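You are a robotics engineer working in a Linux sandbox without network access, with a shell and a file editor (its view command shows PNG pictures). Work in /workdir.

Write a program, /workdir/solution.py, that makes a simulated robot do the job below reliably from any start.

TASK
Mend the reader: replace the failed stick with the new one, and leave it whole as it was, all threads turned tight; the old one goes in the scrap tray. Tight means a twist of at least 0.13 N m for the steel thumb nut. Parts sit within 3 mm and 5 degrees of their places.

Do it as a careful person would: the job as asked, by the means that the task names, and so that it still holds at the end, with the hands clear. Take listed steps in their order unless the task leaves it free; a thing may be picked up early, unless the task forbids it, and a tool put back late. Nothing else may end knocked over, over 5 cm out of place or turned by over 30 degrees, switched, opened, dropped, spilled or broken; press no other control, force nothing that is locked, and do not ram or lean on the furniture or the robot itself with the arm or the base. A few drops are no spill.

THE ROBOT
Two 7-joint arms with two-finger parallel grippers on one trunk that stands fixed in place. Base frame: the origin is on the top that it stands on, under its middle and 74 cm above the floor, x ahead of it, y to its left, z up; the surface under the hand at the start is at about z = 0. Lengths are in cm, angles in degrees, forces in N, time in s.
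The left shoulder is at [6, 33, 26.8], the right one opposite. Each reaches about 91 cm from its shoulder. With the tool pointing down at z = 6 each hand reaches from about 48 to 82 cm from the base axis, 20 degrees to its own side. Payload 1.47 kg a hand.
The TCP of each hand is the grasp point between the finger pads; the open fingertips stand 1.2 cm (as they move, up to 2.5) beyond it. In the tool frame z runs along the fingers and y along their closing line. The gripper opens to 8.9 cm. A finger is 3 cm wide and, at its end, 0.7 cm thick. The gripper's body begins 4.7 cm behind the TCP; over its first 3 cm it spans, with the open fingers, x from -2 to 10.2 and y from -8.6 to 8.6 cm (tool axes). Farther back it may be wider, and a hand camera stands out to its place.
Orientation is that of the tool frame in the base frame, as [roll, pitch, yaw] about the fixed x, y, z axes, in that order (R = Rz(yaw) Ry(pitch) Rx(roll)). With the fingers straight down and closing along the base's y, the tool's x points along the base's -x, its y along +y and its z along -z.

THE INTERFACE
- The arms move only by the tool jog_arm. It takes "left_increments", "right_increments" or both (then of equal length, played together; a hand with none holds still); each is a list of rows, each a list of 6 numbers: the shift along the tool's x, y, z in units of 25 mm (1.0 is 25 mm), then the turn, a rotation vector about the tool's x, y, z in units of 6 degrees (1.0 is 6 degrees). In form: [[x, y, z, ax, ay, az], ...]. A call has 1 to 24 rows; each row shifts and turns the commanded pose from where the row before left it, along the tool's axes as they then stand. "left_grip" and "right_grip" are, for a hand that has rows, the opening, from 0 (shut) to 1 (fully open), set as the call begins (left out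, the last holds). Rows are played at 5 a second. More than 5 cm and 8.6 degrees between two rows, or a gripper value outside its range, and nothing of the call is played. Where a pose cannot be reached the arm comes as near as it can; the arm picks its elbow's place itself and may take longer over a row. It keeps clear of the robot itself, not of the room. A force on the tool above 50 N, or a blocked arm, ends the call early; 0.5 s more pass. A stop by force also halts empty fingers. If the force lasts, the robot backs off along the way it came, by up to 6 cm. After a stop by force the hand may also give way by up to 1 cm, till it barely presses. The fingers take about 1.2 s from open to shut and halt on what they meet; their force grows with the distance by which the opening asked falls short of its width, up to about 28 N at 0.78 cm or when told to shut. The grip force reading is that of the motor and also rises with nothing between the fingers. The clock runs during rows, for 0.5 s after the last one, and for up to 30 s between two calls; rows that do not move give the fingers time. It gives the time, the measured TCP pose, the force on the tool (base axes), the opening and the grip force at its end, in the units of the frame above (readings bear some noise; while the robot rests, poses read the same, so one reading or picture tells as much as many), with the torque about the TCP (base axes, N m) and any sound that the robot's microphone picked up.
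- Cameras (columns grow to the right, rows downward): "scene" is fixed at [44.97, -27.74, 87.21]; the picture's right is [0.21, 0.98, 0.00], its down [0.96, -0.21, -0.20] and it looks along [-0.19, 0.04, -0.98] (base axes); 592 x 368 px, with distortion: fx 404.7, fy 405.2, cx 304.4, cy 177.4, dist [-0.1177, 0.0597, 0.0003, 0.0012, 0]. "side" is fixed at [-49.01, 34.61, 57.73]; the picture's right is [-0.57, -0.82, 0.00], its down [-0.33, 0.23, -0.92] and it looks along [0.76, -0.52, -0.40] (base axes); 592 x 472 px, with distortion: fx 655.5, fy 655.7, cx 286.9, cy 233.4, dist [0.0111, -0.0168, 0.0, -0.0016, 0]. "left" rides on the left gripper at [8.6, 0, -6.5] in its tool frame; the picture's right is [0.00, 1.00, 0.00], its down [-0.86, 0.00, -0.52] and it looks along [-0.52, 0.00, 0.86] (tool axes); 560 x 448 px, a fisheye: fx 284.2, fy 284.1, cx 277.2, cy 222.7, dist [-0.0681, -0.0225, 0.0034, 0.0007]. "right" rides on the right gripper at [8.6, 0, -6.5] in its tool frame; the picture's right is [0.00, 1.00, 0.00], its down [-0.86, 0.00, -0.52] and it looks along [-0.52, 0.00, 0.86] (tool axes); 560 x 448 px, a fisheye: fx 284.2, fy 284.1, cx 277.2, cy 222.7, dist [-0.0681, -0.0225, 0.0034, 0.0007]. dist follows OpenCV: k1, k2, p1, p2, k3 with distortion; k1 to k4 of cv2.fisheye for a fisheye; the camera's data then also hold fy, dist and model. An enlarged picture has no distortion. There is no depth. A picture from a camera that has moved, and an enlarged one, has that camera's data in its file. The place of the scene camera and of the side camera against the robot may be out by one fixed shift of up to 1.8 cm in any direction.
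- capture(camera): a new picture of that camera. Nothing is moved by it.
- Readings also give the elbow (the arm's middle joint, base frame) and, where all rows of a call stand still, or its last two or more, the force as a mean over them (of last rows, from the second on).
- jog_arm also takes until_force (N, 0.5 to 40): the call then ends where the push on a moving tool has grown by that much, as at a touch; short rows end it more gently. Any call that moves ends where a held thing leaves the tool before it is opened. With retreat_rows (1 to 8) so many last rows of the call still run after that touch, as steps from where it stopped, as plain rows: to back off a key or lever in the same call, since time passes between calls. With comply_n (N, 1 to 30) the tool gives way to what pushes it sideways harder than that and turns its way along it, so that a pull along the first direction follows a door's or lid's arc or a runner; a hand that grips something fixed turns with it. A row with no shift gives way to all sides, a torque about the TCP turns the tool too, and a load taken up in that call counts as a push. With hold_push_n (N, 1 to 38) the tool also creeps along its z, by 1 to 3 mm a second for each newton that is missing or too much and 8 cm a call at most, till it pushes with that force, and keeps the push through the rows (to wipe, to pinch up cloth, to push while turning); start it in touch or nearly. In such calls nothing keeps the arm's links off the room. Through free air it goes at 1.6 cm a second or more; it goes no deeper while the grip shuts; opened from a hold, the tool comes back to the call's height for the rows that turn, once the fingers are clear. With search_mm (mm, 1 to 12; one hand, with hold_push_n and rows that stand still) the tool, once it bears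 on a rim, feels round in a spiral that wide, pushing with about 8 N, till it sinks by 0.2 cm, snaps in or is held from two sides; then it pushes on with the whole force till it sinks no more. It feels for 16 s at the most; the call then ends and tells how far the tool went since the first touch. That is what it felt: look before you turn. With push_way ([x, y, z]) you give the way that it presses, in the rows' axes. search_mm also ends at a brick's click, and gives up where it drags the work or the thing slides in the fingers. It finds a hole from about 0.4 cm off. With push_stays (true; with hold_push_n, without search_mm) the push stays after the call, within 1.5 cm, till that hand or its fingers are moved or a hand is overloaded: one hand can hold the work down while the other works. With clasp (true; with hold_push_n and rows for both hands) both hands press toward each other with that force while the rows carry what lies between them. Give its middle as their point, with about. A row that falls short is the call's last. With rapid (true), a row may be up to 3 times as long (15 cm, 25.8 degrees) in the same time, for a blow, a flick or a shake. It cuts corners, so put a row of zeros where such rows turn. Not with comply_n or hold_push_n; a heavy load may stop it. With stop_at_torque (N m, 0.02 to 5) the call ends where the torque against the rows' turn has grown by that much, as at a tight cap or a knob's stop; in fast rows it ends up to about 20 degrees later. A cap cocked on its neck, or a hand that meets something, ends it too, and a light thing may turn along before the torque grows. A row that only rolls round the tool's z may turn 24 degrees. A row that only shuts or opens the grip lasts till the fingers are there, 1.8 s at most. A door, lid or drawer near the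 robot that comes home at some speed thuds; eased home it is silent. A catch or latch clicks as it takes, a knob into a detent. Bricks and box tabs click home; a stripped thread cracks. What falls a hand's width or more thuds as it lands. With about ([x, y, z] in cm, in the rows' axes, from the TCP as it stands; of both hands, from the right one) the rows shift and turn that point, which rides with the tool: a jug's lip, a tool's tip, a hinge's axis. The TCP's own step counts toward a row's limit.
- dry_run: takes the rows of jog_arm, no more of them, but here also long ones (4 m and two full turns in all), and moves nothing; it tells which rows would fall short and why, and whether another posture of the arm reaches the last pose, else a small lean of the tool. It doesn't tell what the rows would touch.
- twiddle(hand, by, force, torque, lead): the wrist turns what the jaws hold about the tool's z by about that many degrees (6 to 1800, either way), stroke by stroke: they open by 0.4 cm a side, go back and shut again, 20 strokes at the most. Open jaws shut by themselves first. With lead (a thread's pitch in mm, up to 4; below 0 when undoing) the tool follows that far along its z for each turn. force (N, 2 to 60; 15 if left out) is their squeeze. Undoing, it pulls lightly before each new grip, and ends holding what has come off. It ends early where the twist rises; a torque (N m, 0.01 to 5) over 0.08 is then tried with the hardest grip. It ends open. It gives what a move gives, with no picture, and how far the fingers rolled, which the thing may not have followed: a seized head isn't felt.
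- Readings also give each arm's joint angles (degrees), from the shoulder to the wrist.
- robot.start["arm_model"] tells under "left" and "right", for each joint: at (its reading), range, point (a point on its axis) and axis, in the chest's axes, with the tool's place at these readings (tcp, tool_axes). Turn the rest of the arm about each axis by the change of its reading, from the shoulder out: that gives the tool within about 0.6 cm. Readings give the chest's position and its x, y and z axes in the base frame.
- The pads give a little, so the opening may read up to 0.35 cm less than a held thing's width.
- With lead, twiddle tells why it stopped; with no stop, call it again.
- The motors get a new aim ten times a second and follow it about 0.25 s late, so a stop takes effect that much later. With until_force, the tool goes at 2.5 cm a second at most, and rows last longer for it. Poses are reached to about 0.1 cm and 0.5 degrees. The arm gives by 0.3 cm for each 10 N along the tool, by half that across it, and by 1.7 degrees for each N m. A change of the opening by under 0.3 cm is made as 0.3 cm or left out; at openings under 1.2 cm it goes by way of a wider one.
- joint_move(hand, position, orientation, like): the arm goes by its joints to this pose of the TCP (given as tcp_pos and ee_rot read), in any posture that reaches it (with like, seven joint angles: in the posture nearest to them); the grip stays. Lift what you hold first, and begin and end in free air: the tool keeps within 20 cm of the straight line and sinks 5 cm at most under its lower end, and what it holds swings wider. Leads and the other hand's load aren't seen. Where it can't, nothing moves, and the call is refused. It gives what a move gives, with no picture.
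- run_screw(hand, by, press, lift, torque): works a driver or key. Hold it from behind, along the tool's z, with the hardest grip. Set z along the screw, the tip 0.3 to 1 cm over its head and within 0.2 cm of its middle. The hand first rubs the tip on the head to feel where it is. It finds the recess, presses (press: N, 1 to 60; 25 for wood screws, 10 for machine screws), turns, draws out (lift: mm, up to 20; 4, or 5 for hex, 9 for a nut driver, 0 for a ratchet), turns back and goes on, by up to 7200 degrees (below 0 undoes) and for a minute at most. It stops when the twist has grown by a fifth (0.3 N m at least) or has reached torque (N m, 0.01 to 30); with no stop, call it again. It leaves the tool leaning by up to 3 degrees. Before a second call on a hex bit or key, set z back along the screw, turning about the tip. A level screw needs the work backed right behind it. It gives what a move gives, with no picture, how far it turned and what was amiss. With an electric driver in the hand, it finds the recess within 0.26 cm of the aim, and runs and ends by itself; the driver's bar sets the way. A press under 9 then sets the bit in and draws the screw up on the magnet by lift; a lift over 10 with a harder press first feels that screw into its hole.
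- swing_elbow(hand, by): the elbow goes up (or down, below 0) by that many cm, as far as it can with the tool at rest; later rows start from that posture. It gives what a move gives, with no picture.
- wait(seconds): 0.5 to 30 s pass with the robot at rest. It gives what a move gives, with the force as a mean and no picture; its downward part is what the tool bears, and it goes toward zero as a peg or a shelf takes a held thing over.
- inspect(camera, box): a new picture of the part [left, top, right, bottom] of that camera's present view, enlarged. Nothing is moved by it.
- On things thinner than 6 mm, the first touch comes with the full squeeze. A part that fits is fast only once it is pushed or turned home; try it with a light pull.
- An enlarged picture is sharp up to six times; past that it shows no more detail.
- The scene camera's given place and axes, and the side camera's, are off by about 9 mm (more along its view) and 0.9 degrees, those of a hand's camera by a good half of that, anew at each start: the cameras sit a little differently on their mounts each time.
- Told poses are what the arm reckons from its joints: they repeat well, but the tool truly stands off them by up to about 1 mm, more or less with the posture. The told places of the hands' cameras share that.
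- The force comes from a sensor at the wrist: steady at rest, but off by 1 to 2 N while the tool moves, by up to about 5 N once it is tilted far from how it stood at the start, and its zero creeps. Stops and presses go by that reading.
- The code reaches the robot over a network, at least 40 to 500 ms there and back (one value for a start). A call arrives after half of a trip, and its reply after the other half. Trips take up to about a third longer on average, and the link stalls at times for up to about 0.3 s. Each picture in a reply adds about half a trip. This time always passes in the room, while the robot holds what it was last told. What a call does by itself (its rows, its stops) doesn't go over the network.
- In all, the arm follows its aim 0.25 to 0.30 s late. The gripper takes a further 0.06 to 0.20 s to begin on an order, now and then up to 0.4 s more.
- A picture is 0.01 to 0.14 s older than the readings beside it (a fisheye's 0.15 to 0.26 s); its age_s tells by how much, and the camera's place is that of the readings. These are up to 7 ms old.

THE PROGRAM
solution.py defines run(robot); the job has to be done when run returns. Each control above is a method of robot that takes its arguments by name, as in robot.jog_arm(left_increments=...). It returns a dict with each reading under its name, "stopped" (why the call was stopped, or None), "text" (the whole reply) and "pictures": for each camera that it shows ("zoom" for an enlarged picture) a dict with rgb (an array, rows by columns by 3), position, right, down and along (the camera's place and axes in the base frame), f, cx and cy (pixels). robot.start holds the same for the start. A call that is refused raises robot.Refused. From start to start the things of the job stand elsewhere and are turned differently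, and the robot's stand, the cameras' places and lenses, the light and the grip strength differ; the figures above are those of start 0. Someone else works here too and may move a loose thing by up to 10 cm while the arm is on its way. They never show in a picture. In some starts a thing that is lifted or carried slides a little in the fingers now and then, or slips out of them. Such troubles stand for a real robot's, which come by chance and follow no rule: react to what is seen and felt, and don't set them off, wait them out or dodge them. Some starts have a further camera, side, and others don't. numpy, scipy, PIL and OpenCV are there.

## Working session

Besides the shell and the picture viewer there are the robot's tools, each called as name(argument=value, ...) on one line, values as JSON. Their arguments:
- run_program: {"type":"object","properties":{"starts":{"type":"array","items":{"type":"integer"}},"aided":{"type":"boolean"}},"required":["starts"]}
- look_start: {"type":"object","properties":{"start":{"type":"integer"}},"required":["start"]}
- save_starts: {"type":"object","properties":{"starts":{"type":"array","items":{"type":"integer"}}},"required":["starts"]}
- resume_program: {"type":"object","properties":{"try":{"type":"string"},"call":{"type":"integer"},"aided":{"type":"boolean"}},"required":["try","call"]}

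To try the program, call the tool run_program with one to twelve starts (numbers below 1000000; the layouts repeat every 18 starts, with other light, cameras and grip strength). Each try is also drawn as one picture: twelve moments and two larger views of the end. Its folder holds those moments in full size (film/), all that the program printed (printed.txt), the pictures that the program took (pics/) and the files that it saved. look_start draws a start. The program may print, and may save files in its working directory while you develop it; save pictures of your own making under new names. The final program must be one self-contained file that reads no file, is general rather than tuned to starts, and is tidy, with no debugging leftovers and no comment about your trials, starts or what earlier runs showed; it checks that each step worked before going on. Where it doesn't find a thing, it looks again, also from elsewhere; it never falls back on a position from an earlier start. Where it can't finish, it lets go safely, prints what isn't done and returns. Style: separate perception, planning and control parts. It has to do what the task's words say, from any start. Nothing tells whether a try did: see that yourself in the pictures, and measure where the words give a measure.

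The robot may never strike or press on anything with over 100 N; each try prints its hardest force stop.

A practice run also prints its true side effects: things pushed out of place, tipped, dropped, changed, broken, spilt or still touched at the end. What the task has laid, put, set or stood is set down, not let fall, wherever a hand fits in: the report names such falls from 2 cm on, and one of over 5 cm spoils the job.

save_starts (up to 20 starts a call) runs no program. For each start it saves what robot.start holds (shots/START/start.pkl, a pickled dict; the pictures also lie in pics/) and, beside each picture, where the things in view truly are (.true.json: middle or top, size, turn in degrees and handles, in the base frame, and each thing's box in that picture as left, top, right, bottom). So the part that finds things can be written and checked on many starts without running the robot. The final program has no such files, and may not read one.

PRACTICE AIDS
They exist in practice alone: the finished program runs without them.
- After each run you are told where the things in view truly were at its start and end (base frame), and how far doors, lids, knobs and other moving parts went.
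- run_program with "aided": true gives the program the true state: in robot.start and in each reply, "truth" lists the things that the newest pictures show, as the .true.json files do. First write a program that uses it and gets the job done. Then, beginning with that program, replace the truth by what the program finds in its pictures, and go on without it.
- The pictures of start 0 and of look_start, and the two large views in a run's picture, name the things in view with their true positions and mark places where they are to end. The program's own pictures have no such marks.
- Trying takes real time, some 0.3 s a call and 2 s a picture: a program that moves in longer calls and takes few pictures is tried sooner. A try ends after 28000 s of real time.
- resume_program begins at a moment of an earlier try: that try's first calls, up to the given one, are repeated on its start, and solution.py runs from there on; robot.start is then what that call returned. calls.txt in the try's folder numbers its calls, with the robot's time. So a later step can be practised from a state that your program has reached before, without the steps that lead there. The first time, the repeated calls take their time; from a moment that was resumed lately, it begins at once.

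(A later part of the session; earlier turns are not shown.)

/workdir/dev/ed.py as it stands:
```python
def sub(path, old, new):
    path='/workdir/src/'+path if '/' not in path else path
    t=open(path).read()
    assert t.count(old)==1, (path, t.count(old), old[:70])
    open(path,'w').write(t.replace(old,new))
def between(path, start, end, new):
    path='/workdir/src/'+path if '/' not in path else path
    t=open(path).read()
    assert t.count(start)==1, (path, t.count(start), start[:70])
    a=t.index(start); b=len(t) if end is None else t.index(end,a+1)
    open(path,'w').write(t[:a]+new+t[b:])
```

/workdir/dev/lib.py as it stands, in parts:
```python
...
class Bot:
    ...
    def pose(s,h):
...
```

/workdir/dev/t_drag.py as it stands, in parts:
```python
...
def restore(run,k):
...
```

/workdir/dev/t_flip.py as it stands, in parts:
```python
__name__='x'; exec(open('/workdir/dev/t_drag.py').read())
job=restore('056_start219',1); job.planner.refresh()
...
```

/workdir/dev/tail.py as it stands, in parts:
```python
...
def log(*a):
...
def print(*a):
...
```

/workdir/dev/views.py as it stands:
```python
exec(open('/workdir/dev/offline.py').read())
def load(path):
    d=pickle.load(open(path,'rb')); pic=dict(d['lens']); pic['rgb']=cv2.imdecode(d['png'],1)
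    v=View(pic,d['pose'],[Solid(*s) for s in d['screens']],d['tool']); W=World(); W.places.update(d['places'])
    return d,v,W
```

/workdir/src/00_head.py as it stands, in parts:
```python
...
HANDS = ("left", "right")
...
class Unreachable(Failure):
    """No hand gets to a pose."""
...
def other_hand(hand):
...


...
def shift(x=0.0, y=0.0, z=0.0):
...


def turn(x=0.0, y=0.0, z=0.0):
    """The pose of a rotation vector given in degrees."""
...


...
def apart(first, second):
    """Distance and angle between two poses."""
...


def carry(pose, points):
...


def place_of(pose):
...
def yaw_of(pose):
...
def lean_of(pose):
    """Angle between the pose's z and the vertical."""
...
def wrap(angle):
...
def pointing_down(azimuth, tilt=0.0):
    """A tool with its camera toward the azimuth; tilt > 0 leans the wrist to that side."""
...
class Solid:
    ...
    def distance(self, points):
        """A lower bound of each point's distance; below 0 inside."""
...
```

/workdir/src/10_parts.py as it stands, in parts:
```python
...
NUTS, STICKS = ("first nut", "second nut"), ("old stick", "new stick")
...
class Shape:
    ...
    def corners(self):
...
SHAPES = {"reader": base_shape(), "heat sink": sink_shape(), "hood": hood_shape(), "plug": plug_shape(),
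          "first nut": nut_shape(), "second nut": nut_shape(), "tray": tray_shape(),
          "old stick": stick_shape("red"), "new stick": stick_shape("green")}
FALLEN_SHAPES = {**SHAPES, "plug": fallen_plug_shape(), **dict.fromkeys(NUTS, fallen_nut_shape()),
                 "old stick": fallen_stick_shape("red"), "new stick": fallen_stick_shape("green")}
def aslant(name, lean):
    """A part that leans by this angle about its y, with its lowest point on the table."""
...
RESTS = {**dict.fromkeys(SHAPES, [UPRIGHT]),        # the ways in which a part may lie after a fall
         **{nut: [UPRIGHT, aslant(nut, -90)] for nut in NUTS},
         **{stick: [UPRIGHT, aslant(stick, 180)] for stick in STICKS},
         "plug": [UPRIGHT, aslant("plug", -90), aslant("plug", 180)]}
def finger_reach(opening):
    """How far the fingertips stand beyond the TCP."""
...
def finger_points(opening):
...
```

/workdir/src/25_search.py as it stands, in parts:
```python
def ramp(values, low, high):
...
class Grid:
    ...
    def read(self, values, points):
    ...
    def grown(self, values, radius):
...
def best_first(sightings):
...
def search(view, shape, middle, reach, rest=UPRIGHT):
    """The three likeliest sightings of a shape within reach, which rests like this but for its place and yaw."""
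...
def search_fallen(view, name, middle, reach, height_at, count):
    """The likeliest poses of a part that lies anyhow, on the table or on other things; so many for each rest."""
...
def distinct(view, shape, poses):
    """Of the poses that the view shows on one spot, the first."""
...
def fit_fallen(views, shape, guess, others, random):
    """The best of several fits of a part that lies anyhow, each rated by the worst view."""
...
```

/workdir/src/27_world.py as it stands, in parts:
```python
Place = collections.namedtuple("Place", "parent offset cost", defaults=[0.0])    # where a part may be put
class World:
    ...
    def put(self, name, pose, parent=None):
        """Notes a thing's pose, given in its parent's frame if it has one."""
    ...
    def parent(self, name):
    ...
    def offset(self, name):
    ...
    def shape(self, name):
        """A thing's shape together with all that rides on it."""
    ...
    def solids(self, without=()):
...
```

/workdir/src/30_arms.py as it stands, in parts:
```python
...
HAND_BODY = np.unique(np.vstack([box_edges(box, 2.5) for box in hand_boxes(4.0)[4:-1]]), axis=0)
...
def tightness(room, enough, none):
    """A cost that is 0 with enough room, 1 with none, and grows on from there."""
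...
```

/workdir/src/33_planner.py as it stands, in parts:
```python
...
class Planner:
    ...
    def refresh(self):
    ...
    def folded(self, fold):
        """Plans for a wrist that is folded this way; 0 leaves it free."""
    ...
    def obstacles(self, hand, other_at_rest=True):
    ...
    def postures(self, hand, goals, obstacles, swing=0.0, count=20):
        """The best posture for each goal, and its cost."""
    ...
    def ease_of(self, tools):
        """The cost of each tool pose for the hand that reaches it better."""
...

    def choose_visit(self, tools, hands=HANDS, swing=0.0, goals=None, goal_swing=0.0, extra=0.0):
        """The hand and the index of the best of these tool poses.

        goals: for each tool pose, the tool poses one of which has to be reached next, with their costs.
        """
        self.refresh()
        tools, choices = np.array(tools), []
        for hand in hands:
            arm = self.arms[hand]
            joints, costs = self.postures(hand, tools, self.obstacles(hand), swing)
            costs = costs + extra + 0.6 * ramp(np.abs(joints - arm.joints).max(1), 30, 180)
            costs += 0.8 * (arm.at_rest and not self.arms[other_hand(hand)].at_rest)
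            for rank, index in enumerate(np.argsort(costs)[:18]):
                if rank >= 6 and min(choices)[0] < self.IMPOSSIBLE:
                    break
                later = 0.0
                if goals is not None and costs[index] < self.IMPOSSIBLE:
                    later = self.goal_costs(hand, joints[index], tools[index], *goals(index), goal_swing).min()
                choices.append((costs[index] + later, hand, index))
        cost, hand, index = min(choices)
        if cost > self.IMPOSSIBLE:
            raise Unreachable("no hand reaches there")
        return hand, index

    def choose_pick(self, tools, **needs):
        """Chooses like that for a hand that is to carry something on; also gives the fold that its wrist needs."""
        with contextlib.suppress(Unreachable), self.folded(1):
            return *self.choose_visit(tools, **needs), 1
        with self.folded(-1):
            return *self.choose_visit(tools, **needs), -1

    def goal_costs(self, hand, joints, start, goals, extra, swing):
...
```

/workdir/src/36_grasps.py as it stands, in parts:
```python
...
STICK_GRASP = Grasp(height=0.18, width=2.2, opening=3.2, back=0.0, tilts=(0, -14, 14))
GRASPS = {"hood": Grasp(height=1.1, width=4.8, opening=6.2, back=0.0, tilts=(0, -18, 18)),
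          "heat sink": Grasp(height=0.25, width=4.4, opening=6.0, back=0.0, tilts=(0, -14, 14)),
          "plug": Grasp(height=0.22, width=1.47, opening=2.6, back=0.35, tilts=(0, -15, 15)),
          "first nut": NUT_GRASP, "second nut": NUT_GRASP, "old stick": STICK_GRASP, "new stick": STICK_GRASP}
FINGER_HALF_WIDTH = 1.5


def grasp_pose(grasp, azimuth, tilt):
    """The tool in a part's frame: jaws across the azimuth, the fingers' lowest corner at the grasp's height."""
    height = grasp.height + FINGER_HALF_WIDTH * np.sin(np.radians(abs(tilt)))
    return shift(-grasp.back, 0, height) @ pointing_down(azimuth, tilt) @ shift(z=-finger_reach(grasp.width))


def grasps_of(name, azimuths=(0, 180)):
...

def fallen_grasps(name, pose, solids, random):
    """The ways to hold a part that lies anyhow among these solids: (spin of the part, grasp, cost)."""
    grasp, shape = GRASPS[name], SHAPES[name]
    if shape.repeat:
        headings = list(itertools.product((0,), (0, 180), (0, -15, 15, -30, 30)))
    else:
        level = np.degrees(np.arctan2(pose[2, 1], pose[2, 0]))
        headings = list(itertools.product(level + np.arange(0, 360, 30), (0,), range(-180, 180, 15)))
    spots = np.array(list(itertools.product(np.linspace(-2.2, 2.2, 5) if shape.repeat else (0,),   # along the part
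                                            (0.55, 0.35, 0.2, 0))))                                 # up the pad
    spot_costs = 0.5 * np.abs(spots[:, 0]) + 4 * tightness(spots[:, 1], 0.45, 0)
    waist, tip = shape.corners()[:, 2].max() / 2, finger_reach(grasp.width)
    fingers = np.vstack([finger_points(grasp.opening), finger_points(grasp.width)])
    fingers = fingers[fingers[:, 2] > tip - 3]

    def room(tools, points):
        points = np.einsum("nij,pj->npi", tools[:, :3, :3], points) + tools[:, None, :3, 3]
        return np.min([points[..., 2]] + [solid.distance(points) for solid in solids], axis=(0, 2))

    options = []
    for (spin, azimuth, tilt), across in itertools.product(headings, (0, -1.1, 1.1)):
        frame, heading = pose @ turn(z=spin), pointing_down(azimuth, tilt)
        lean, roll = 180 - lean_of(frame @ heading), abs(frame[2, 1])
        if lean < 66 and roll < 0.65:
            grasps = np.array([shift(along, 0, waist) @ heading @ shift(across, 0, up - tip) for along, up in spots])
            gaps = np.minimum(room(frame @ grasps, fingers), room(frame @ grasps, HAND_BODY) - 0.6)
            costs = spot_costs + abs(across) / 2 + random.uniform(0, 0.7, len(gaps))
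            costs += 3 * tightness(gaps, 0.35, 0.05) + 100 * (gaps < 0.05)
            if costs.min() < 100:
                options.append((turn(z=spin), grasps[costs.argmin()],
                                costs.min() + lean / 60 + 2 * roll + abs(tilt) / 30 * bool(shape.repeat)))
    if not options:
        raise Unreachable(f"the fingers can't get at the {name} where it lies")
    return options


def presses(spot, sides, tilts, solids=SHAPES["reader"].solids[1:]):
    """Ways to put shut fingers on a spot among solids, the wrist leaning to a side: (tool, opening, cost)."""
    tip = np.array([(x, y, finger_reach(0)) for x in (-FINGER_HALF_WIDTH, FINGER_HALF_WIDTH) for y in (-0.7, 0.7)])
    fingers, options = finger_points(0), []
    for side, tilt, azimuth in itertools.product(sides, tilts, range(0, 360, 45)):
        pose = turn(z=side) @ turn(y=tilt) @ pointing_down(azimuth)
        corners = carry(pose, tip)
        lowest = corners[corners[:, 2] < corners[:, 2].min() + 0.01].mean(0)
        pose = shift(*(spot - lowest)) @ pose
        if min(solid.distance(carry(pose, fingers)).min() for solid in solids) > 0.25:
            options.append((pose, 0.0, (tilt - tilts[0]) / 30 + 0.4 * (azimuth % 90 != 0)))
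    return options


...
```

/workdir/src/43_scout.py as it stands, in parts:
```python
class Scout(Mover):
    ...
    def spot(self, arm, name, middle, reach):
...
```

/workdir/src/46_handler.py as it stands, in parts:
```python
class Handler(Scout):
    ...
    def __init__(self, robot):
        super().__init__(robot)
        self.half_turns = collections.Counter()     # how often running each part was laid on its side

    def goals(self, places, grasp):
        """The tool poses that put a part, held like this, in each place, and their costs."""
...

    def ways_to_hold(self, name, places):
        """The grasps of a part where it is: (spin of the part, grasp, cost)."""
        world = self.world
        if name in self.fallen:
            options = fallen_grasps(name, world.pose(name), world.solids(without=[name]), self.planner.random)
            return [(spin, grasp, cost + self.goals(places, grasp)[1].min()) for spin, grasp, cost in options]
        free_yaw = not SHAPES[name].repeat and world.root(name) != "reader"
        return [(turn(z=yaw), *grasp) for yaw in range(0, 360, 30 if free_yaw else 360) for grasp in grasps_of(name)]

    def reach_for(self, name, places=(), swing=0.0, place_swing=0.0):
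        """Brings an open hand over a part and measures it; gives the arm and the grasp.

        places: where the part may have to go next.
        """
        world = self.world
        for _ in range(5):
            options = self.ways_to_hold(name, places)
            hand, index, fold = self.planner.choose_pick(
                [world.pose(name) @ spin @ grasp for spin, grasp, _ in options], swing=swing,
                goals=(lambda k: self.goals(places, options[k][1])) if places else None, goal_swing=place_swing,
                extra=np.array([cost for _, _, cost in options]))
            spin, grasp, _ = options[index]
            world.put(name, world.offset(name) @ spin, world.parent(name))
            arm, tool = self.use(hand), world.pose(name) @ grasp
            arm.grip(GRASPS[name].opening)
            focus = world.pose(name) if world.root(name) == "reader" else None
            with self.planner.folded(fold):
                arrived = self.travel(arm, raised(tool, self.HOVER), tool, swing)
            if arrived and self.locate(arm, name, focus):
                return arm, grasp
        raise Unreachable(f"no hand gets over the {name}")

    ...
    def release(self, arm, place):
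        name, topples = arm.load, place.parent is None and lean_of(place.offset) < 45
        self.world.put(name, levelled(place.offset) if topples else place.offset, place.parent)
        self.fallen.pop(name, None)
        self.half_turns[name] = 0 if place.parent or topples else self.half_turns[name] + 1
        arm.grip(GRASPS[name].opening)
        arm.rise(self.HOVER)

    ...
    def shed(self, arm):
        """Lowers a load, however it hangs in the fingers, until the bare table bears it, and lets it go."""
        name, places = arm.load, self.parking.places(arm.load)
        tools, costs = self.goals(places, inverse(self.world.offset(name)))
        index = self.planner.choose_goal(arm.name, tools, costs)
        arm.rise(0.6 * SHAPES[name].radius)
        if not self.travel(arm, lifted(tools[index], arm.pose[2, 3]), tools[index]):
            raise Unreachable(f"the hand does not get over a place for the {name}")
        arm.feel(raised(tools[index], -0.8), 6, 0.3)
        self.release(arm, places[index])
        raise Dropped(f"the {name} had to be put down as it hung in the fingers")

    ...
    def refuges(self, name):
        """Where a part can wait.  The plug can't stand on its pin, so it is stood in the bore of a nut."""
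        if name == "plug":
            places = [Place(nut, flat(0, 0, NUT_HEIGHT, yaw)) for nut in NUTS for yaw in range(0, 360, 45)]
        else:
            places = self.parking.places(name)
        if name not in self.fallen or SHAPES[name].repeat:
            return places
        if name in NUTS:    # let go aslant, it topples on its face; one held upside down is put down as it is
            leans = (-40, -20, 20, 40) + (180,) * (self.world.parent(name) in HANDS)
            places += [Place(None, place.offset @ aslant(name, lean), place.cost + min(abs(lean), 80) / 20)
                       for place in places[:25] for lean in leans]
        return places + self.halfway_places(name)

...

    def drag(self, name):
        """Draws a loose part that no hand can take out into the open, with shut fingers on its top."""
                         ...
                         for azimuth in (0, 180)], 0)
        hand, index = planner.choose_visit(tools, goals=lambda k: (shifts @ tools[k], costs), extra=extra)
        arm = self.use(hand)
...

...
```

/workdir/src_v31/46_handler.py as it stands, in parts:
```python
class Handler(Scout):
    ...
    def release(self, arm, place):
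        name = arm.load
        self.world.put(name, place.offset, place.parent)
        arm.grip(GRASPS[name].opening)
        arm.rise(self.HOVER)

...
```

```bash
cd /workdir && cat dev/offline.py; cat > dev/t_under2.py <<'E'
exec(open('/workdir/dev/views.py').read())
rnd=np.random.default_rng(0)
def others(W,name): return [s.grown(0.15) for s in W.solids(without=[name])]
def test(run,n0,ns,name):
    d,whole,W=load(f'/workdir/runs/{run}/v_{n0:04d}.pkl'); shape=FALLEN_SHAPES[name]
    t=time.time(); r=search_fallen(whole,name,d['middle'],11,lambda p:0,4); print(run,'search',f'{time.time()-t:.1f}s')
    r=distinct(whole,shape,r)
    for p in r: print('   ',place_of(p).round(2),round(yaw_of(p)),round(lean_of(p)))
    V=[load(f'/workdir/runs/{run}/v_{n:04d}.pkl') for n in ns]
    v=V[0][1]; mid=place_of(V[0][0]['result'])
    gs=search_fallen(v,name,mid,2.5,lambda p:0,1)
    ss=best_first(fit_fallen([v],shape,g,others(W,name),rnd) for g in gs)
    for s in ss: print('  close',round(s.rating,2),place_of(s.pose).round(2),round(yaw_of(s.pose),1),round(lean_of(s.pose),1))
    for _,v2,_ in V[1:]:
        for s0 in ss:
            s=fit_fallen([v,v2],shape,s0.pose,others(W,name),rnd); print('  two',round(s.rating,2),place_of(s.pose).round(2),round(yaw_of(s.pose),1),round(lean_of(s.pose),1))
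if __name__=='__main__': test('056_start221',474,(478,482,486,488),'new stick')
E
python3 dev/t_under2.py; grep -l "SEARCH_FALLEN ... stick" runs/0[45]*/log.txt | head -20
```

```text
import sys,pickle,time,glob
for f in sorted(glob.glob('/workdir/src/[0-3]*.py')): exec(compile(open(f).read(),f,'exec'))
sys.path.insert(0,'/workdir/dev'); from truth import things
np.set_printoptions(precision=2,suppress=True,linewidth=170)
def sheet(ims,cols,out='/workdir/dev/m.png'):
    h=max(i.shape[0] for i in ims); w=max(i.shape[1] for i in ims)
    ims=[np.pad(i,((0,h-i.shape[0]),(0,w-i.shape[1]),(0,0))) for i in ims]
    while len(ims)%cols: ims.append(np.zeros_like(ims[0]))
    cv2.imwrite(out,np.vstack([np.hstack(ims[i:i+cols]) for i in range(0,len(ims),cols)]))
def start(i): return pickle.load(open(f'/workdir/shots/{i}/start.pkl','rb'))
def true_world(i):
    T={t['name']:t for t in things(i)}; w=World()
    c=lambda n:T[n].get('centre',T[n].get('top'))[:2]
    w.put('reader',flat(*c('reader base'),0,T['reader base']['yaw']))
    for n in SEATS:
        if n!='new stick': w.put(n,SEATS[n],'reader')
    w.put('tray',flat(*c('scrap tray'),0,T['scrap tray']['yaw']))
    w.put('new stick',flat(*c('new stick'),0,T['new stick']['yaw']-90)@shift(0.28))
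    return w
def draw(view,shape,pose,k=1.6,name=''):
    o=Outline(view,shape,pose,3); im=cv2.resize(view.rgb[:,:,::-1],None,fx=k,fy=k,interpolation=cv2.INTER_CUBIC)
    if len(o.points):
        e,s=o.nearest_edges(np.zeros(len(o.points)),1.5)
        for p,ee,ss in zip(o.pixels,e,s):
            cv2.circle(im,tuple(int(v) for v in ((p+.5)*k-.5)*16),20,(0,255,0) if abs(ee)<1 and ss>.35 else (0,0,255),-1,cv2.LINE_AA,4)
    cv2.putText(im,name,(3,14),0,.5,(0,255,255),1)
    return im
056_start221 search 1.7s
    [ 22.03 -29.73   0.  ] -80 0
    [ 22.03 -21.93   0.  ] 88 0
    [ 21.63 -27.73   0.  ] -80 0
    [ 22.43 -31.73   0.79] -76 180
  close 0.97 [ 21.95 -29.8    0.56] -79.2 178.3
  close 0.4 [ 22.32 -29.68   0.62] -79.4 0.1
  two 0.89 [ 22.02 -29.73   0.81] -79.5 176.7
  two 0.44 [ 22.1  -29.75   0.37] -79.1 0.7
  two 0.96 [ 21.98 -29.71   0.69] -79.0 178.4
  two 0.52 [ 21.93 -29.69  -0.13] -79.4 9.7
  two 0.76 [ 22.03 -29.75   0.85] -79.2 178.1
  two 0.46 [ 22.13 -29.57   0.07] -78.9 1.8
runs/049_start108/log.txt
runs/049_start127/log.txt
runs/049_start129/log.txt
runs/050_start159/log.txt
runs/051_start144/log.txt
runs/051_start162/log.txt
runs/051_start177/log.txt
runs/053_start185/log.txt
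runs/054_start193/log.txt
runs/054_start198/log.txt
runs/054_start216/log.txt
runs/056_start221/log.txt
```

```bash
cd /workdir && cat > dev/t_under3.py <<'E'
__name__='x'; exec(open('/workdir/dev/t_under2.py').read())
import re,os
for run in '049_start108 049_start127 050_start159 051_start144 051_start162 051_start177 053_start185 054_start193 054_start198 054_start216'.split():
    L=[l.split() for l in open(f'/workdir/runs/{run}/log.txt') if re.search(r' FALLEN ... stick [23]',l)]
    if not L: continue
    l=max(L,key=lambda l:float(l[6])); f=f'/workdir/runs/{run}/v_{int(l[0]):04d}.pkl'
    if not os.path.exists(f): print(run,'no file'); continue
    d,v,W=load(f); name=d['name']; o=others(W,name)
    a=fit_fallen([v],SHAPES[name],d['result'],o,rnd); b=fit_fallen([v],FALLEN_SHAPES[name],d['result'],o,rnd); c=fit_fallen([v],FALLEN_SHAPES[name],d['result']@aslant(name,180),o,rnd)
    print(run,name,l[6],'old %.2f new %.2f flipped %.2f'%(a.rating,b.rating,c.rating),apart(a.pose,b.pose)[0].round(2),round(lean_of(b.pose)),round(lean_of(c.pose)))
E
python3 dev/t_under3.py
```

```text
049_start108 new stick 0.94 old 0.99 new 0.99 flipped 0.00 0.01 1 169
049_start127 new stick 0.97 old 1.00 new 0.92 flipped 0.00 0.34 20 157
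050_start159 new stick 1.00 old 1.00 new 1.00 flipped 0.31 0.07 0 179
051_start144 new stick 0.92 old 0.99 new 0.96 flipped 0.00 0.08 0 169
051_start162 new stick 1.00 old 0.99 new 0.99 flipped 0.00 0.01 1 177
051_start177 new stick 0.95 old 0.98 new 0.91 flipped 0.00 0.12 1 175
053_start185 new stick 0.92 old 0.98 new 0.93 flipped 0.00 0.07 1 174
054_start193 new stick 0.89 old 1.00 new 1.00 flipped 0.00 0.01 0 179
054_start198 new stick 0.97 old 0.97 new 0.98 flipped 0.00 0.02 1 175
054_start216 new stick 1.00 old 1.00 new 0.95 flipped 0.29 0.01 13 157
```

```bash
cd /workdir && cat > /tmp/e2.py <<'E'
exec(open('/workdir/dev/ed.py').read())
between('33_planner.py','''    def choose_visit(self''','''    def choose_pick(self''','''    def choose_visit(self, tools, hands=HANDS, swing=0.0, goals=(), goal_swing=0.0, extra=0.0):
        """The hand and the index of the best of these tool poses.

        goals: for each tool pose, the tool poses one of which has to be reached next, with their costs.
        """
        self.refresh()
        tools, choices = np.array(tools), []
        least_later = [np.min(costs) for _, costs in goals] or 0.0
        for hand in hands:
            arm = self.arms[hand]
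            joints, costs = self.postures(hand, tools, self.obstacles(hand), swing)
            costs = costs + extra + 0.6 * ramp(np.abs(joints - arm.joints).max(1), 30, 180)
            costs += 0.8 * (arm.at_rest and not self.arms[other_hand(hand)].at_rest)
            for rank, index in enumerate(np.argsort(costs + least_later)[:18]):
                if rank >= 6 and min(choices)[0] < self.IMPOSSIBLE:
                    break
                later = 0.0
                if goals and costs[index] < self.IMPOSSIBLE:
                    later = self.goal_costs(hand, joints[index], tools[index], *goals[index], goal_swing).min()
                choices.append((costs[index] + later, hand, index))
        cost, hand, index = min(choices)
        if cost > self.IMPOSSIBLE:
            raise Unreachable("no hand reaches there")
        return hand, index

''')
sub('46_handler.py','''    def ways_to_hold(self, name, places):''','''    def ways_to_hold(self, name):''')
sub('46_handler.py','''            options = fallen_grasps(name, world.pose(name), world.solids(without=[name]), self.planner.random)
            return [(spin, grasp, cost + self.goals(places, grasp)[1].min()) for spin, grasp, cost in options]
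''','''            return fallen_grasps(name, world.pose(name), world.solids(without=[name]), self.planner.random)
''')
sub('46_handler.py','''self.ways_to_hold(name, places)''','''self.ways_to_hold(name)''')
sub('46_handler.py','''                goals=(lambda k: self.goals(places, options[k][1])) if places else None, goal_swing=place_swing,
''','''                goals=[self.goals(places, grasp) for _, grasp, _ in options if places], goal_swing=place_swing,
''')
sub('46_handler.py','''goals=lambda k: (shifts @ tools[k], costs), extra=extra)''','''goals=[(shifts @ tool, costs) for tool in tools], extra=extra)''')
sub('46_handler.py','''lean_of(place.offset) < 45
        self.world.put''','''lean_of(place.offset) < 85
        self.world.put''')
sub('36_grasps.py','''    if shape.repeat:
        headings = list(itertools.product((0,), (0, 180), (0, -15, 15, -30, 30)))
    else:
        level = np.degrees(np.arctan2(pose[2, 1], pose[2, 0]))
        headings = list(itertools.product(level + np.arange(0, 360, 30), (0,), range(-180, 180, 15)))
''','''    if shape.repeat:
        tilts = (0, -15, 15, -30, 30) if pose[2, 2] > 0 else (180, 165, 195, 135, 225, 128, 232, 122, 238)
        headings, edge = list(itertools.product((0,), (0, 180), tilts)), 1.35
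    else:
        level = np.degrees(np.arctan2(pose[2, 1], pose[2, 0]))
        headings, edge = list(itertools.product(level + np.arange(0, 360, 30), (0,), range(-180, 180, 15))), 1.1
''')
sub('36_grasps.py','''itertools.product(headings, (0, -1.1, 1.1))''','''itertools.product(headings, (0, -edge, edge))''')
sub('36_grasps.py','''abs(tilt) / 30 * bool(shape.repeat)))''','''abs(wrap(2 * tilt)) / 60 * bool(shape.repeat)))''')
E
python3 /tmp/e2.py; cat > dev/t_flip2.py <<'E'
__name__='x'; exec(open('/workdir/dev/t_drag.py').read())
name='new stick'; rnd=np.random.default_rng(1)
for run in sys.argv[1:]:
  job=restore(run,1); w=job.world; pl=job.planner
  spots=job.parking.places(name,12)
  for sp in spots[::2]:
    w.put(name, sp.offset@aslant(name,180)); job.fallen[name]=[]; pl.refresh()
    t=time.time()
    places=job.parking.places(name)
    places=[Place(None,p.offset@aslant(name,lean),p.cost+abs(lean)/20) for p in places[:25] for lean in (-72,-60,60,72)]
    try: opts=job.ways_to_hold(name)
    except Unreachable as e: print(e); continue
    G=[job.goals(places,o[1]) for o in opts]
    c=np.array([o[2] for o in opts]); least=np.array([g[1].min() for g in G])
    tools=np.array([w.pose(name)@s@g for s,g,_ in opts]); res=[]
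    for hand in HANDS:
        with pl.folded(1):
            j,pc=pl.postures(hand,tools,pl.obstacles(hand))
            for k in np.argsort(pc+c+least)[:4]:
                if pc[k]+c[k]+least[k]>60: continue
                g,e=G[k]; gc=pl.goal_costs(hand,j[k],tools[k],g,e,0); b=gc.argmin()
                res.append((pc[k]+c[k]+gc[b],f'{hand} lean {180-lean_of(tools[k]):.0f} pick {pc[k]:.1f} opt {c[k]:.1f} goal {gc[b]:.1f} (place {e[b]:.1f}, lean {lean_of(places[b].offset):.0f} tool {180-lean_of(g[b]):.0f} z {g[b][2,3]:.1f})'))
    print(run,place_of(sp.offset)[:2].round(),round(yaw_of(sp.offset)),len(opts),(least<100).sum(),'%.1f %s'%min(res) if res else None,f'{time.time()-t:.0f}s')
E
python3 dev/t_flip2.py 056_start221 056_start219 056_start212 056_start215
```

```text
056_start221 [42. -7.] 70 15 0 None 1s
056_start221 [42. -9.] 25 16 0 None 2s
056_start221 [  9. -16.] 85 16 1 None 2s
056_start221 [ 16. -21.] 70 14 0 None 1s
056_start221 [43. -3.] 115 16 0 None 1s
056_start221 [ 42. -10.] -20 16 0 None 2s
056_start219 [ 28. -13.] 87 15 0 None 2s
056_start219 [ 31. -12.] 42 16 0 None 2s
056_start219 [ 34. -13.] 132 16 0 None 2s
056_start219 [ 40. -13.] 87 16 0 None 2s
056_start219 [ 33. -12.] 177 16 0 None 2s
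056_start219 [ 37. -18.] 87 16 0 None 2s
056_start212 [12. 14.] 74 16 0 None 2s
056_start212 [10. 14.] 119 16 0 None 1s
056_start212 [ 42. -25.] 74 16 1 32.2 left lean 58 pick 19.8 opt 7.9 goal 4.5 (place 4.2, lean 72 tool 50 z 5.2) 2s
056_start212 [13. -9.] 74 16 0 None 2s
056_start212 [ 10. -15.] 119 16 0 None 2s
056_start212 [ 10. -12.] 29 16 0 None 2s
056_start215 [ 44. -22.] 125 14 0 None 2s
056_start215 [ 45. -21.] 65 16 1 None 2s
056_start215 [ 44. -21.] -10 16 2 17.5 left lean 52 pick 4.6 opt 8.1 goal 4.8 (place 4.4, lean 72 tool 56 z 6.5) 3s
056_start215 [ 11. -16.] 110 16 0 None 2s
056_start215 [45.  3.] 80 14 0 None 2s
056_start215 [  9. -15.] 65 15 0 None 2s
```

```bash
cd /workdir && cat > dev/t_flip3.py <<'E'
__name__='x'; exec(open('/workdir/dev/t_drag.py').read())
name='new stick'; g=STICK_GRASP; tip=finger_reach(g.width)
F=np.vstack([finger_points(g.opening),finger_points(g.width)])
rest=aslant(name,180)
for t in (45,50,52,55,58,62,65):
  for sgn in (-1,):
    for along in (-2.2,0,2.2):
      row=[]
      for across,up in ((1.35,0.2),(-1.35,0.2)):
        G=shift(along,0,.4)@pointing_down(0,180+sgn*t)@shift(across,0,up-tip); T=rest@G
        f=carry(T,F)[:,2].min(); b=carry(T,HAND_BODY)[:,2].min()
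        if f<-0.3: continue
        out=[]
        for lean in (-78,-72,-66,-60,60,66,72,78):
            P=aslant(name,lean)@G
            if 180-lean_of(P)<80: out.append(f'{lean}: tool {180-lean_of(P):.0f} body {carry(P,HAND_BODY)[:,2].min():.1f}')
        print(sgn*t,along,across,f'fingers {f:.2f} body {b:.2f}',out)
E
python3 dev/t_flip3.py
```

```text
-45 -2.2 1.35 fingers 0.07 body 2.69 ['-78: tool 57 body -3.4', '-72: tool 63 body -4.9', '-66: tool 69 body -6.3', '-60: tool 75 body -7.7']
-45 0 1.35 fingers 0.07 body 2.69 ['-78: tool 57 body -1.2', '-72: tool 63 body -2.8', '-66: tool 69 body -4.3', '-60: tool 75 body -5.8']
-45 2.2 1.35 fingers 0.07 body 2.69 ['-78: tool 57 body 0.9', '-72: tool 63 body -0.7', '-66: tool 69 body -2.3', '-60: tool 75 body -3.9']
-50 -2.2 1.35 fingers 0.07 body 2.43 ['-78: tool 52 body -2.1', '-72: tool 58 body -3.7', '-66: tool 64 body -5.2', '-60: tool 70 body -6.6']
-50 0 1.35 fingers 0.07 body 2.43 ['-78: tool 52 body 0.1', '-72: tool 58 body -1.6', '-66: tool 64 body -3.2', '-60: tool 70 body -4.7']
-50 2.2 1.35 fingers 0.07 body 2.43 ['-78: tool 52 body 2.2', '-72: tool 58 body 0.5', '-66: tool 64 body -1.2', '-60: tool 70 body -2.8']
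-52 -2.2 1.35 fingers 0.07 body 2.32 ['-78: tool 50 body -1.6', '-72: tool 56 body -3.2', '-66: tool 62 body -4.7', '-60: tool 68 body -6.2']
-52 0 1.35 fingers 0.07 body 2.32 ['-78: tool 50 body 0.6', '-72: tool 56 body -1.1', '-66: tool 62 body -2.7', '-60: tool 68 body -4.3']
-52 2.2 1.35 fingers 0.07 body 2.32 ['-78: tool 50 body 2.7', '-72: tool 56 body 1.0', '-66: tool 62 body -0.7', '-60: tool 68 body -2.4']
-55 -2.2 1.35 fingers 0.07 body 2.15 ['-78: tool 47 body -0.8', '-72: tool 53 body -2.4', '-66: tool 59 body -4.0', '-60: tool 65 body -5.5']
-55 0 1.35 fingers 0.07 body 2.15 ['-78: tool 47 body 1.4', '-72: tool 53 body -0.3', '-66: tool 59 body -1.9', '-60: tool 65 body -3.6']
-55 2.2 1.35 fingers 0.07 body 2.15 ['-78: tool 47 body 3.5', '-72: tool 53 body 1.8', '-66: tool 59 body 0.1', '-60: tool 65 body -1.7']
-58 -2.2 1.35 fingers 0.07 body 1.97 ['-78: tool 44 body 0.0', '-72: tool 50 body -1.6', '-66: tool 56 body -3.2', '-60: tool 62 body -4.8']
-58 0 1.35 fingers 0.07 body 1.97 ['-78: tool 44 body 2.2', '-72: tool 50 body 0.5', '-66: tool 56 body -1.2', '-60: tool 62 body -2.9']
-58 2.2 1.35 fingers 0.07 body 1.97 ['-78: tool 44 body 4.3', '-72: tool 50 body 2.6', '-66: tool 56 body 0.8', '-60: tool 62 body -1.0']
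-62 -2.2 1.35 fingers 0.08 body 1.62 ['-78: tool 40 body 1.1', '-72: tool 46 body -0.5', '-66: tool 52 body -2.2', '-60: tool 58 body -3.8']
-62 0 1.35 fingers 0.08 body 1.62 ['-78: tool 40 body 3.2', '-72: tool 46 body 1.5', '-66: tool 52 body -0.2', '-60: tool 58 body -1.9']
-62 2.2 1.35 fingers 0.08 body 1.62 ['-78: tool 40 body 5.4', '-72: tool 46 body 3.6', '-66: tool 52 body 1.8', '-60: tool 58 body 0.0']
-65 -2.2 1.35 fingers 0.08 body 1.01 ['-78: tool 37 body 1.9', '-72: tool 43 body 0.3', '-66: tool 49 body -1.4', '-60: tool 55 body -3.0']
-65 0 1.35 fingers 0.08 body 1.01 ['-78: tool 37 body 4.1', '-72: tool 43 body 2.4', '-66: tool 49 body 0.6', '-60: tool 55 body -1.1']
-65 2.2 1.35 fingers 0.08 body 1.01 ['-78: tool 37 body 6.2', '-72: tool 43 body 4.4', '-66: tool 49 body 2.6', '-60: tool 55 body 0.8']
```

```bash
cd /workdir && cat > /tmp/e3.py <<'E'
exec(open('/workdir/dev/ed.py').read())
sub('36_grasps.py','''FINGER_HALF_WIDTH = 1.5
''','''FINGER_HALF_WIDTH = 1.5

# How a fallen part is righted: the leans from which it topples upright when let go, and those at which it is laid
# down between two grasps; each with its cost.
Righting = collections.namedtuple("Righting", "topples halfway")
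RIGHTINGS = {"plug": Righting({}, {90: 5, 112: 6}),
             **dict.fromkeys(NUTS, Righting({20: 1, 40: 2}, {90: 5, 112: 6})),
             **dict.fromkeys(STICKS, Righting({70: 0.5, 77: 1.5}, {180: 11}))}
''')
between('36_grasps.py','''def fallen_grasps(''','''def presses(''','''def fallen_grasps(name, pose, solids, random):
    """The ways to hold a part that lies anyhow among these solids: (spin of the part, grasp, cost)."""
    grasp, shape = GRASPS[name], SHAPES[name]
    if shape.repeat:    # headings: spin, azimuth, tilt and the shifts along the part and across the pad
        tilts = (0, -15, 15, -30, 30) if pose[2, 2] > 0 else (180, 165, 195, 128, 232, 122, 238)
        headings = itertools.product((0,), (0, 180), tilts, np.linspace(-2.4, 2.4, 5), (0, -1.35, 1.35))
    else:
        level = np.degrees(np.arctan2(pose[2, 1], pose[2, 0]))
        headings = itertools.product(level + np.arange(0, 360, 30), (0,), range(-180, 180, 15), (0,), (0, -1.1, 1.1))
    ups = np.array([0.55, 0.35, 0.2, 0])    # how far up the pad it is held
    waist, tip = shape.corners()[:, 2].max() / 2, finger_reach(grasp.width)
    fingers = np.vstack([finger_points(grasp.opening), finger_points(grasp.width)])
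    fingers = fingers[fingers[:, 2] > tip - 3]

    def room(tools, points):
        points = np.einsum("nij,pj->npi", tools[:, :3, :3], points) + tools[:, None, :3, 3]
        return np.min([points[..., 2]] + [solid.distance(points) for solid in solids], axis=(0, 2))

    options = []
    for spin, azimuth, tilt, along, across in headings:
        frame, heading = pose @ turn(z=spin), pointing_down(azimuth, tilt)
        lean, roll = 180 - lean_of(frame @ heading), abs(frame[2, 1])
        if lean < 66 and roll < 0.65:
            grasps = np.array([shift(along, 0, waist) @ heading @ shift(across, 0, up - tip) for up in ups])
            gaps = np.minimum(room(frame @ grasps, fingers), room(frame @ grasps, HAND_BODY) - 0.6)
            costs = 4 * tightness(ups, 0.45, 0) + (abs(along) + abs(across)) / 2 + random.uniform(0, 0.7, len(ups))
            costs += 3 * tightness(gaps, 0.35, 0.05) + 100 * (gaps < 0.05)
            slant = abs(wrap(2 * tilt)) / 60 if shape.repeat else 0
            if costs.min() < 100:
                options.append((turn(z=spin), grasps[costs.argmin()], costs.min() + lean / 60 + 2 * roll + slant))
    if not options:
        raise Unreachable(f"the fingers can't get at the {name} where it lies")
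    return options


''')
between('46_handler.py','''        if name not in self.fallen or SHAPES[name].repeat:''','''    def drag(self''','''        if name not in self.fallen or name not in RIGHTINGS:
            return places
        leans = {way * lean: cost for lean, cost in RIGHTINGS[name].topples.items() for way in (-1, 1)}
        if name in NUTS and self.world.parent(name) in HANDS:   # one held upside down is put down as it is
            leans[180] = 4
        places += [Place(None, place.offset @ aslant(name, lean), place.cost + cost)
                   for place in places[:25] for lean, cost in leans.items()]
        return places + self.halfway_places(name)

    def halfway_places(self, name):
        """Where a part that this grasp can't right is laid so that the next one, a steep one, can."""
        spots = [place.offset for place in self.parking.places(name, 40)]
        steep = shift(-1.3 - 0.6 * SHAPES[name].radius, 0, 2.6) @ pointing_down(0, -60)
        costs = self.planner.ease_of([spot @ steep for spot in spots])
        costs = (costs - costs.min()) / 2 + 4 * min(self.half_turns[name], 2)
        return [Place(None, spots[k] @ aslant(name, -lean) @ turn(z=spin), costs[k] + cost)
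                for k in np.argsort(costs)[:12] for lean, cost in RIGHTINGS[name].halfway.items() for spin in (0, 180)]

''')
sub('46_handler.py','''        name, places = arm.load, self.parking.places(arm.load)
''','''        name = arm.load
        places = [Place(None, spot.offset @ rest, spot.cost) for spot in self.parking.places(name) for rest in RESTS[name]]
''')
sub('46_handler.py','''# how often running each part was laid on its side''','''# how often running each part was laid down unrighted''')
E
python3 /tmp/e3.py; cat > dev/t_flip2.py <<'E'
__name__='x'; exec(open('/workdir/dev/t_drag.py').read())
name=sys.argv[1]; rnd=np.random.default_rng(1)
def plan(job):
    w,pl=job.world,job.planner
    places=job.refuges(name); opts=job.ways_to_hold(name); G=[job.goals(places,o[1]) for o in opts]
    c=np.array([o[2] for o in opts]); tools=np.array([w.pose(name)@s@g for s,g,_ in opts])
    hand,k,fold=pl.choose_pick(tools,goals=G,extra=c)
    with pl.folded(fold):
        j,pc=pl.postures(hand,tools[k:k+1],pl.obstacles(hand)); g,e=G[k]; gc=pl.goal_costs(hand,j[0],tools[k],g,e,0); b=gc.argmin()
    return places[b],f'{hand[0]}{fold} tool {180-lean_of(tools[k]):.0f}>{180-lean_of(g[b]):.0f} lean {lean_of(places[b].offset):.0f} [{pc[0]:.1f} {c[k]:.1f} {gc[b]-e[b]:.1f} {e[b]:.1f}]'
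for run in sys.argv[2:]:
  job=restore(run,1); w=job.world; pl=job.planner
  for sp in job.parking.places(name,30)[::8]:
    w.put(name, sp.offset@aslant(name,180)); job.fallen[name]=[]; job.half_turns.clear(); t=time.time(); out=[]
    for i in range(4):
        try: p,s=plan(job)
        except Unreachable as e: out.append(str(e)); break
        out.append(s)
        if lean_of(p.offset)<85: break
        w.put(name,p.offset); job.half_turns[name]+=1
    print(run[-3:],place_of(sp.offset)[:2].round(),' | '.join(out),f'{time.time()-t:.0f}s')
E
(python3 dev/t_flip2.py "new stick" 056_start221 056_start219 056_start212 > /tmp/a.txt 2>&1 &  python3 dev/t_flip2.py "second nut" 056_start221 056_start219 056_start215 > /tmp/b.txt 2>&1; wait); cat /tmp/a.txt /tmp/b.txt
```

```text
221 [42. -7.] l1 tool 52>51 lean 77 [0.3 7.8 0.1 1.7] 8s
221 [43. -3.] r1 tool 0>0 lean 180 [0.0 3.6 0.0 11.1] | r1 tool 52>51 lean 77 [0.1 7.7 0.4 1.9] 15s
221 [  7. -16.] l1 tool 0>0 lean 180 [0.0 2.8 0.0 11.0] | r1 tool 58>45 lean 77 [0.2 7.4 0.1 1.7] 15s
221 [ 6. 17.] r1 tool 0>0 lean 180 [0.9 2.3 0.0 11.0] | r1 tool 58>52 lean 70 [0.0 8.7 0.1 0.5] 17s
219 [ 28. -13.] l1 tool 0>0 lean 180 [0.0 2.2 0.0 11.0] | l1 tool 58>52 lean 70 [0.0 8.5 0.1 0.6] 17s
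219 [ 33. -12.] l1 tool 58>45 lean 77 [2.8 7.6 0.1 1.6] 8s
219 [ 31. -12.] l1 tool 58>52 lean 70 [0.0 8.2 0.3 0.9] 9s
219 [ 34. -22.] r1 tool 52>51 lean 77 [0.1 8.1 0.5 1.9] 8s
212 [12. 14.] r1 tool 0>0 lean 180 [0.0 2.8 0.0 11.5] | r1 tool 58>45 lean 77 [0.6 8.1 0.4 2.4] 16s
212 [ 10. -15.] l1 tool 0>0 lean 180 [0.2 2.4 0.2 11.0] | r1 tool 52>51 lean 77 [0.1 8.4 0.9 2.4] 15s
212 [ 7. 17.] r1 tool 0>0 lean 180 [1.1 2.1 0.0 11.5] | r1 tool 58>45 lean 77 [0.6 7.5 0.0 2.0] 17s
212 [13. -9.] l1 tool 0>0 lean 180 [0.0 2.8 0.0 11.1] | l1 tool 58>52 lean 70 [0.0 8.0 0.3 1.5] 18s
221 [42. -7.] l1 tool 45>23 lean 112 [0.0 5.6 0.2 8.9] | l1 tool 7>65 lean 40 [0.0 1.0 0.2 2.4] 32s
221 [42. -7.] l1 tool 45>23 lean 112 [0.0 5.8 0.2 8.9] | l1 tool 7>65 lean 40 [0.0 1.2 0.3 2.4] 33s
221 [45.  2.] l1 tool 45>23 lean 112 [0.0 5.8 1.2 6.8] | l1 tool 7>65 lean 40 [0.5 1.2 0.3 2.4] 24s
221 [43. -1.] l1 tool 45>23 lean 112 [0.0 5.6 1.5 7.1] | l1 tool 7>65 lean 40 [0.0 0.9 0.3 2.2] 29s
219 [ 21. -10.] l1 tool 0>68 lean 112 [0.0 1.9 7.2 6.0] | l1 tool 7>65 lean 40 [0.0 0.9 0.7 2.6] 25s
219 [ 27. -13.] r1 tool 0>68 lean 112 [0.3 1.7 5.5 6.6] | l1 tool 7>65 lean 40 [0.0 1.2 0.7 2.6] 25s
219 [ 39. -13.] l1 tool 0>68 lean 112 [0.0 1.6 6.2 6.0] | l1 tool 7>65 lean 40 [0.0 1.0 0.8 2.6] 28s
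219 [ 21. -10.] r1 tool 0>68 lean 112 [0.5 1.7 7.1 6.0] | l1 tool 7>65 lean 40 [0.0 1.2 0.6 2.7] 27s
215 [ 44. -19.] r1 tool 0>68 lean 112 [0.0 1.7 10.3 8.3] | l1 tool 7>65 lean 40 [0.9 1.2 5.4 2.4] 28s
215 [ 44. -21.] r1 tool 0>68 lean 112 [0.0 2.0 10.1 8.1] | l1 tool 7>65 lean 40 [0.9 1.2 5.4 2.4] 27s
215 [ 44. -21.] r1 tool 0>68 lean 112 [0.0 1.8 10.4 8.1] | l1 tool 7>65 lean 40 [1.1 0.9 5.8 2.4] 26s
215 [45.  3.] l1 tool 15>53 lean 112 [0.1 6.2 8.2 9.8] | l1 tool 52>20 lean 40 [1.3 4.2 0.5 3.2] 26s
```

```bash
cd /workdir && cat > /tmp/e4.py <<'E'
exec(open('/workdir/dev/ed.py').read())
sub('33_planner.py','''        least_later = [np.min(costs) for _, costs in goals] or 0.0
''','''        foreseen = [np.min(costs + 5 * ramp(poses[:, 2, 2], -0.75, -0.35)) for poses, costs in goals] or 0.0
''')
sub('33_planner.py','''np.argsort(costs + least_later)''','''np.argsort(costs + foreseen)''')
sub('33_planner.py','''        goals: for each tool pose, the tool poses one of which has to be reached next, with their costs.
''','''        goals: for each tool pose, the tool poses one of which has to be reached next, with their costs.
        The way there is worked out only for those that promise best, a steep goal counting as hard.
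''')
E
python3 /tmp/e4.py; (python3 dev/t_flip2.py "new stick" 056_start215 056_start214 056_start217 > /tmp/a.txt 2>&1 &  python3 dev/t_flip2.py "second nut"  056_start219 056_start215 > /tmp/b.txt 2>&1; wait); cat /tmp/a.txt /tmp/b.txt; cat dev/p_power.py | head -60; cat dev/build.py
```

```text
215 [ 44. -22.] r1 tool 0>0 lean 180 [0.0 2.2 0.7 11.0] | r1 tool 58>45 lean 77 [0.2 8.0 1.1 3.0] 16s
215 [45.  3.] no hand reaches there 15s
215 [15. 20.] no hand reaches there 10s
215 [15. 21.] r1 tool 52>51 lean 77 [13.9 7.9 2.5 2.0] 8s
214 [ 41. -11.] l1 tool 0>0 lean 180 [2.3 3.0 0.0 11.0] | l1 tool 58>45 lean 77 [0.0 8.0 0.4 2.1] 18s
214 [ 41. -11.] l1 tool 0>0 lean 180 [0.0 2.1 0.3 11.0] | l1 tool 58>45 lean 77 [0.0 8.3 0.4 2.1] 18s
214 [ 20. -14.] l1 tool 0>0 lean 180 [0.0 2.8 0.3 11.0] | l1 tool 52>51 lean 77 [0.4 8.5 2.2 2.9] 18s
214 [51. 16.] r1 tool 0>0 lean 180 [0.1 3.1 0.8 13.0] | l1 tool 58>45 lean 77 [0.9 7.8 0.1 3.3] 18s
217 [47. 10.] l1 tool 52>51 lean 77 [1.9 7.8 0.2 2.0] 8s
217 [46.  8.] r1 tool 0>0 lean 180 [0.4 4.5 0.0 11.0] | l1 tool 58>45 lean 77 [0.5 8.3 0.1 2.2] 19s
217 [46. 10.] l1 tool 0>0 lean 180 [0.0 2.1 0.0 11.3] | l1 tool 58>45 lean 77 [1.0 7.4 0.3 1.9] 18s
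217 [16. 11.] l1 tool 58>45 lean 77 [0.5 7.3 1.2 2.1] 8s
219 [ 21. -10.] l1 tool 45>23 lean 112 [0.0 5.7 0.0 6.3] | l1 tool 7>65 lean 40 [0.0 1.0 0.7 2.6] 20s
219 [ 27. -13.] l1 tool 45>23 lean 112 [0.0 6.0 0.0 6.3] | r1 tool 52>20 lean 40 [0.0 1.8 0.1 2.7] 18s
219 [ 39. -13.] r1 tool 45>23 lean 112 [0.0 5.7 0.2 6.3] | l1 tool 7>65 lean 40 [0.0 0.9 1.0 2.6] 19s
219 [ 21. -10.] l1 tool 45>23 lean 112 [0.0 5.6 0.0 6.4] | l1 tool 7>65 lean 40 [0.0 1.2 0.7 2.6] 21s
215 [ 44. -19.] r1 tool 45>23 lean 112 [0.4 5.6 4.2 8.5] | l1 tool 7>65 lean 40 [0.9 1.2 5.4 2.4] 26s
215 [ 44. -21.] r1 tool 45>23 lean 112 [0.1 5.5 4.5 8.4] | l1 tool 7>65 lean 40 [0.9 1.2 5.4 2.4] 26s
215 [ 44. -21.] r1 tool 45>23 lean 112 [0.1 5.9 4.4 8.4] | l1 tool 7>65 lean 40 [1.1 1.1 5.6 2.4] 25s
215 [45.  3.] l1 tool 15>53 lean 112 [0.0 6.2 8.1 9.8] | l1 tool 52>20 lean 40 [1.3 3.6 0.4 2.8] 27s
def go(job, robot):
    mode = int(os.getcwd().split('start')[-1]) % 2
    arm, start = job.grab_nut('first nut', 1)
    def yaw():
        robot.capture(camera=arm.name)
        t = min([t for t in robot.truth if t['name'] == 'steel thumb nut'], key=lambda t: np.linalg.norm(np.array(t['centre']) - place_of(arm.pose)))
        r = [t['yaw'] for t in robot.truth if t['name'] in ('reader base', 'fan hood')]
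        return wrap(t['yaw'] - r[0]), r[0]
    def show(tag): _print(tag, 'roll %.1f' % between(start, arm.pose)[5], 'Tz', arm.torque[2], 'w', arm.opening, 'ff', robot.last[arm.name + '_finger_force'], 'nut/reader', yaw(), arm.heard or '')
    def back(p=None):
        arm.grip(3.0); arm.move(start if p is None else p, pace=1)
    R = lambda a: [0, 0, 0, 0, 0, a]
    def way(tag, n, rows, grip=0.0, at=None, **k):
        for i in range(n):
            back(at)
            try: s = arm.jog([STILL] + rows, grip, **k)
            except Failure as e: _print(tag, e); return
        show(tag + (' STOP' if s else ''))
    def tw(**k):
        back(); r = robot.twiddle(hand=arm.name, **k); arm.read(r); arm.aim = arm.pose; show(f'twiddle {r["stopped"]}')
    r = robot.inspect(camera=arm.name, box=[200, 150, 360, 310]); cv2.imwrite('nut.png', r['pictures']['zoom']['rgb'][:, :, ::-1])
    show('begin')
    way('slow 1.1', 3, [R(47 / 12)] * 12, 1.1)
    way('slow 0', 3, [R(47 / 12)] * 12)
    if mode == 0:
        way('fast 0', 3, [R(23.5)] * 2)
        way('fast 0', 3, [R(23.5)] * 2)
        way('rapid', 3, [R(47), STILL], rapid=True)
        way('rapid', 3, [R(47), STILL], rapid=True)
        way('rapid', 6, [R(47), STILL], rapid=True)
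        tw(by=40, torque=1.0, force=60)
    else:
        tw(by=40, torque=1.0, force=60)
        way('tilt x', 3, [[0, 0, 0, 4, 0, 0]] + [R(47 / 12)] * 12)
        way('rock x', 3, [[0, 0, 0, 3, 0, 0]] + [[0, 0, 0, 6 * (-1) ** (k + 1), 0, 47 / 12] for k in range(12)])
        for x in (0.7, 1.1, 1.4, -1.1, -1.4):
            rows = [between(shift(x), turn(z=47 / 12) @ shift(x))] * 12
            way(f'edge {x}', 2, rows, at=start @ shift(x))
    back(start @ turn(z=47))
    for k in range(6):
        arm.jog([STILL, R(-47), STILL], 0.0, rapid=True); show('undo rapid'); back(start @ turn(z=47))
    raise SystemExit
go(job, robot)
"""python3 dev/build.py final | [run=025_start1 step=5 stop=9 probe=/path no_let_go=1]"""
import sys,glob,pickle
parts=[open(f).read().strip('\n') for f in sorted(glob.glob('/workdir/src/*.py'))]
text='\n\n\n'.join(parts)+'\n'
if sys.argv[1:]!=['final']:
    cfg={k:(int(v) if v.isdigit() else v) for k,v in (a.split('=') for a in sys.argv[1:])}
    if 'run' in cfg:
        cfg['run']=glob.glob('/workdir/runs/%03d*'%cfg['run'] if isinstance(cfg['run'],int) else '/workdir/runs/'+cfg['run'])[0].split('/')[-1]
        st=pickle.load(open(f"/workdir/runs/{cfg['run']}/state_{cfg['step']:02d}.pkl",'rb'))
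        print('resume',cfg['run'],'call',st['n'],'t',st['t'],[l.strip() for l in open(f"/workdir/runs/{cfg['run']}/calls.txt") if l.split()[0]==str(st['n'])])
    text+=f'\nCONFIG = {cfg!r}\n'+open('/workdir/dev/tail.py').read()
compile(text,'solution.py','exec'); open('/workdir/solution.py','w').write(text)
```

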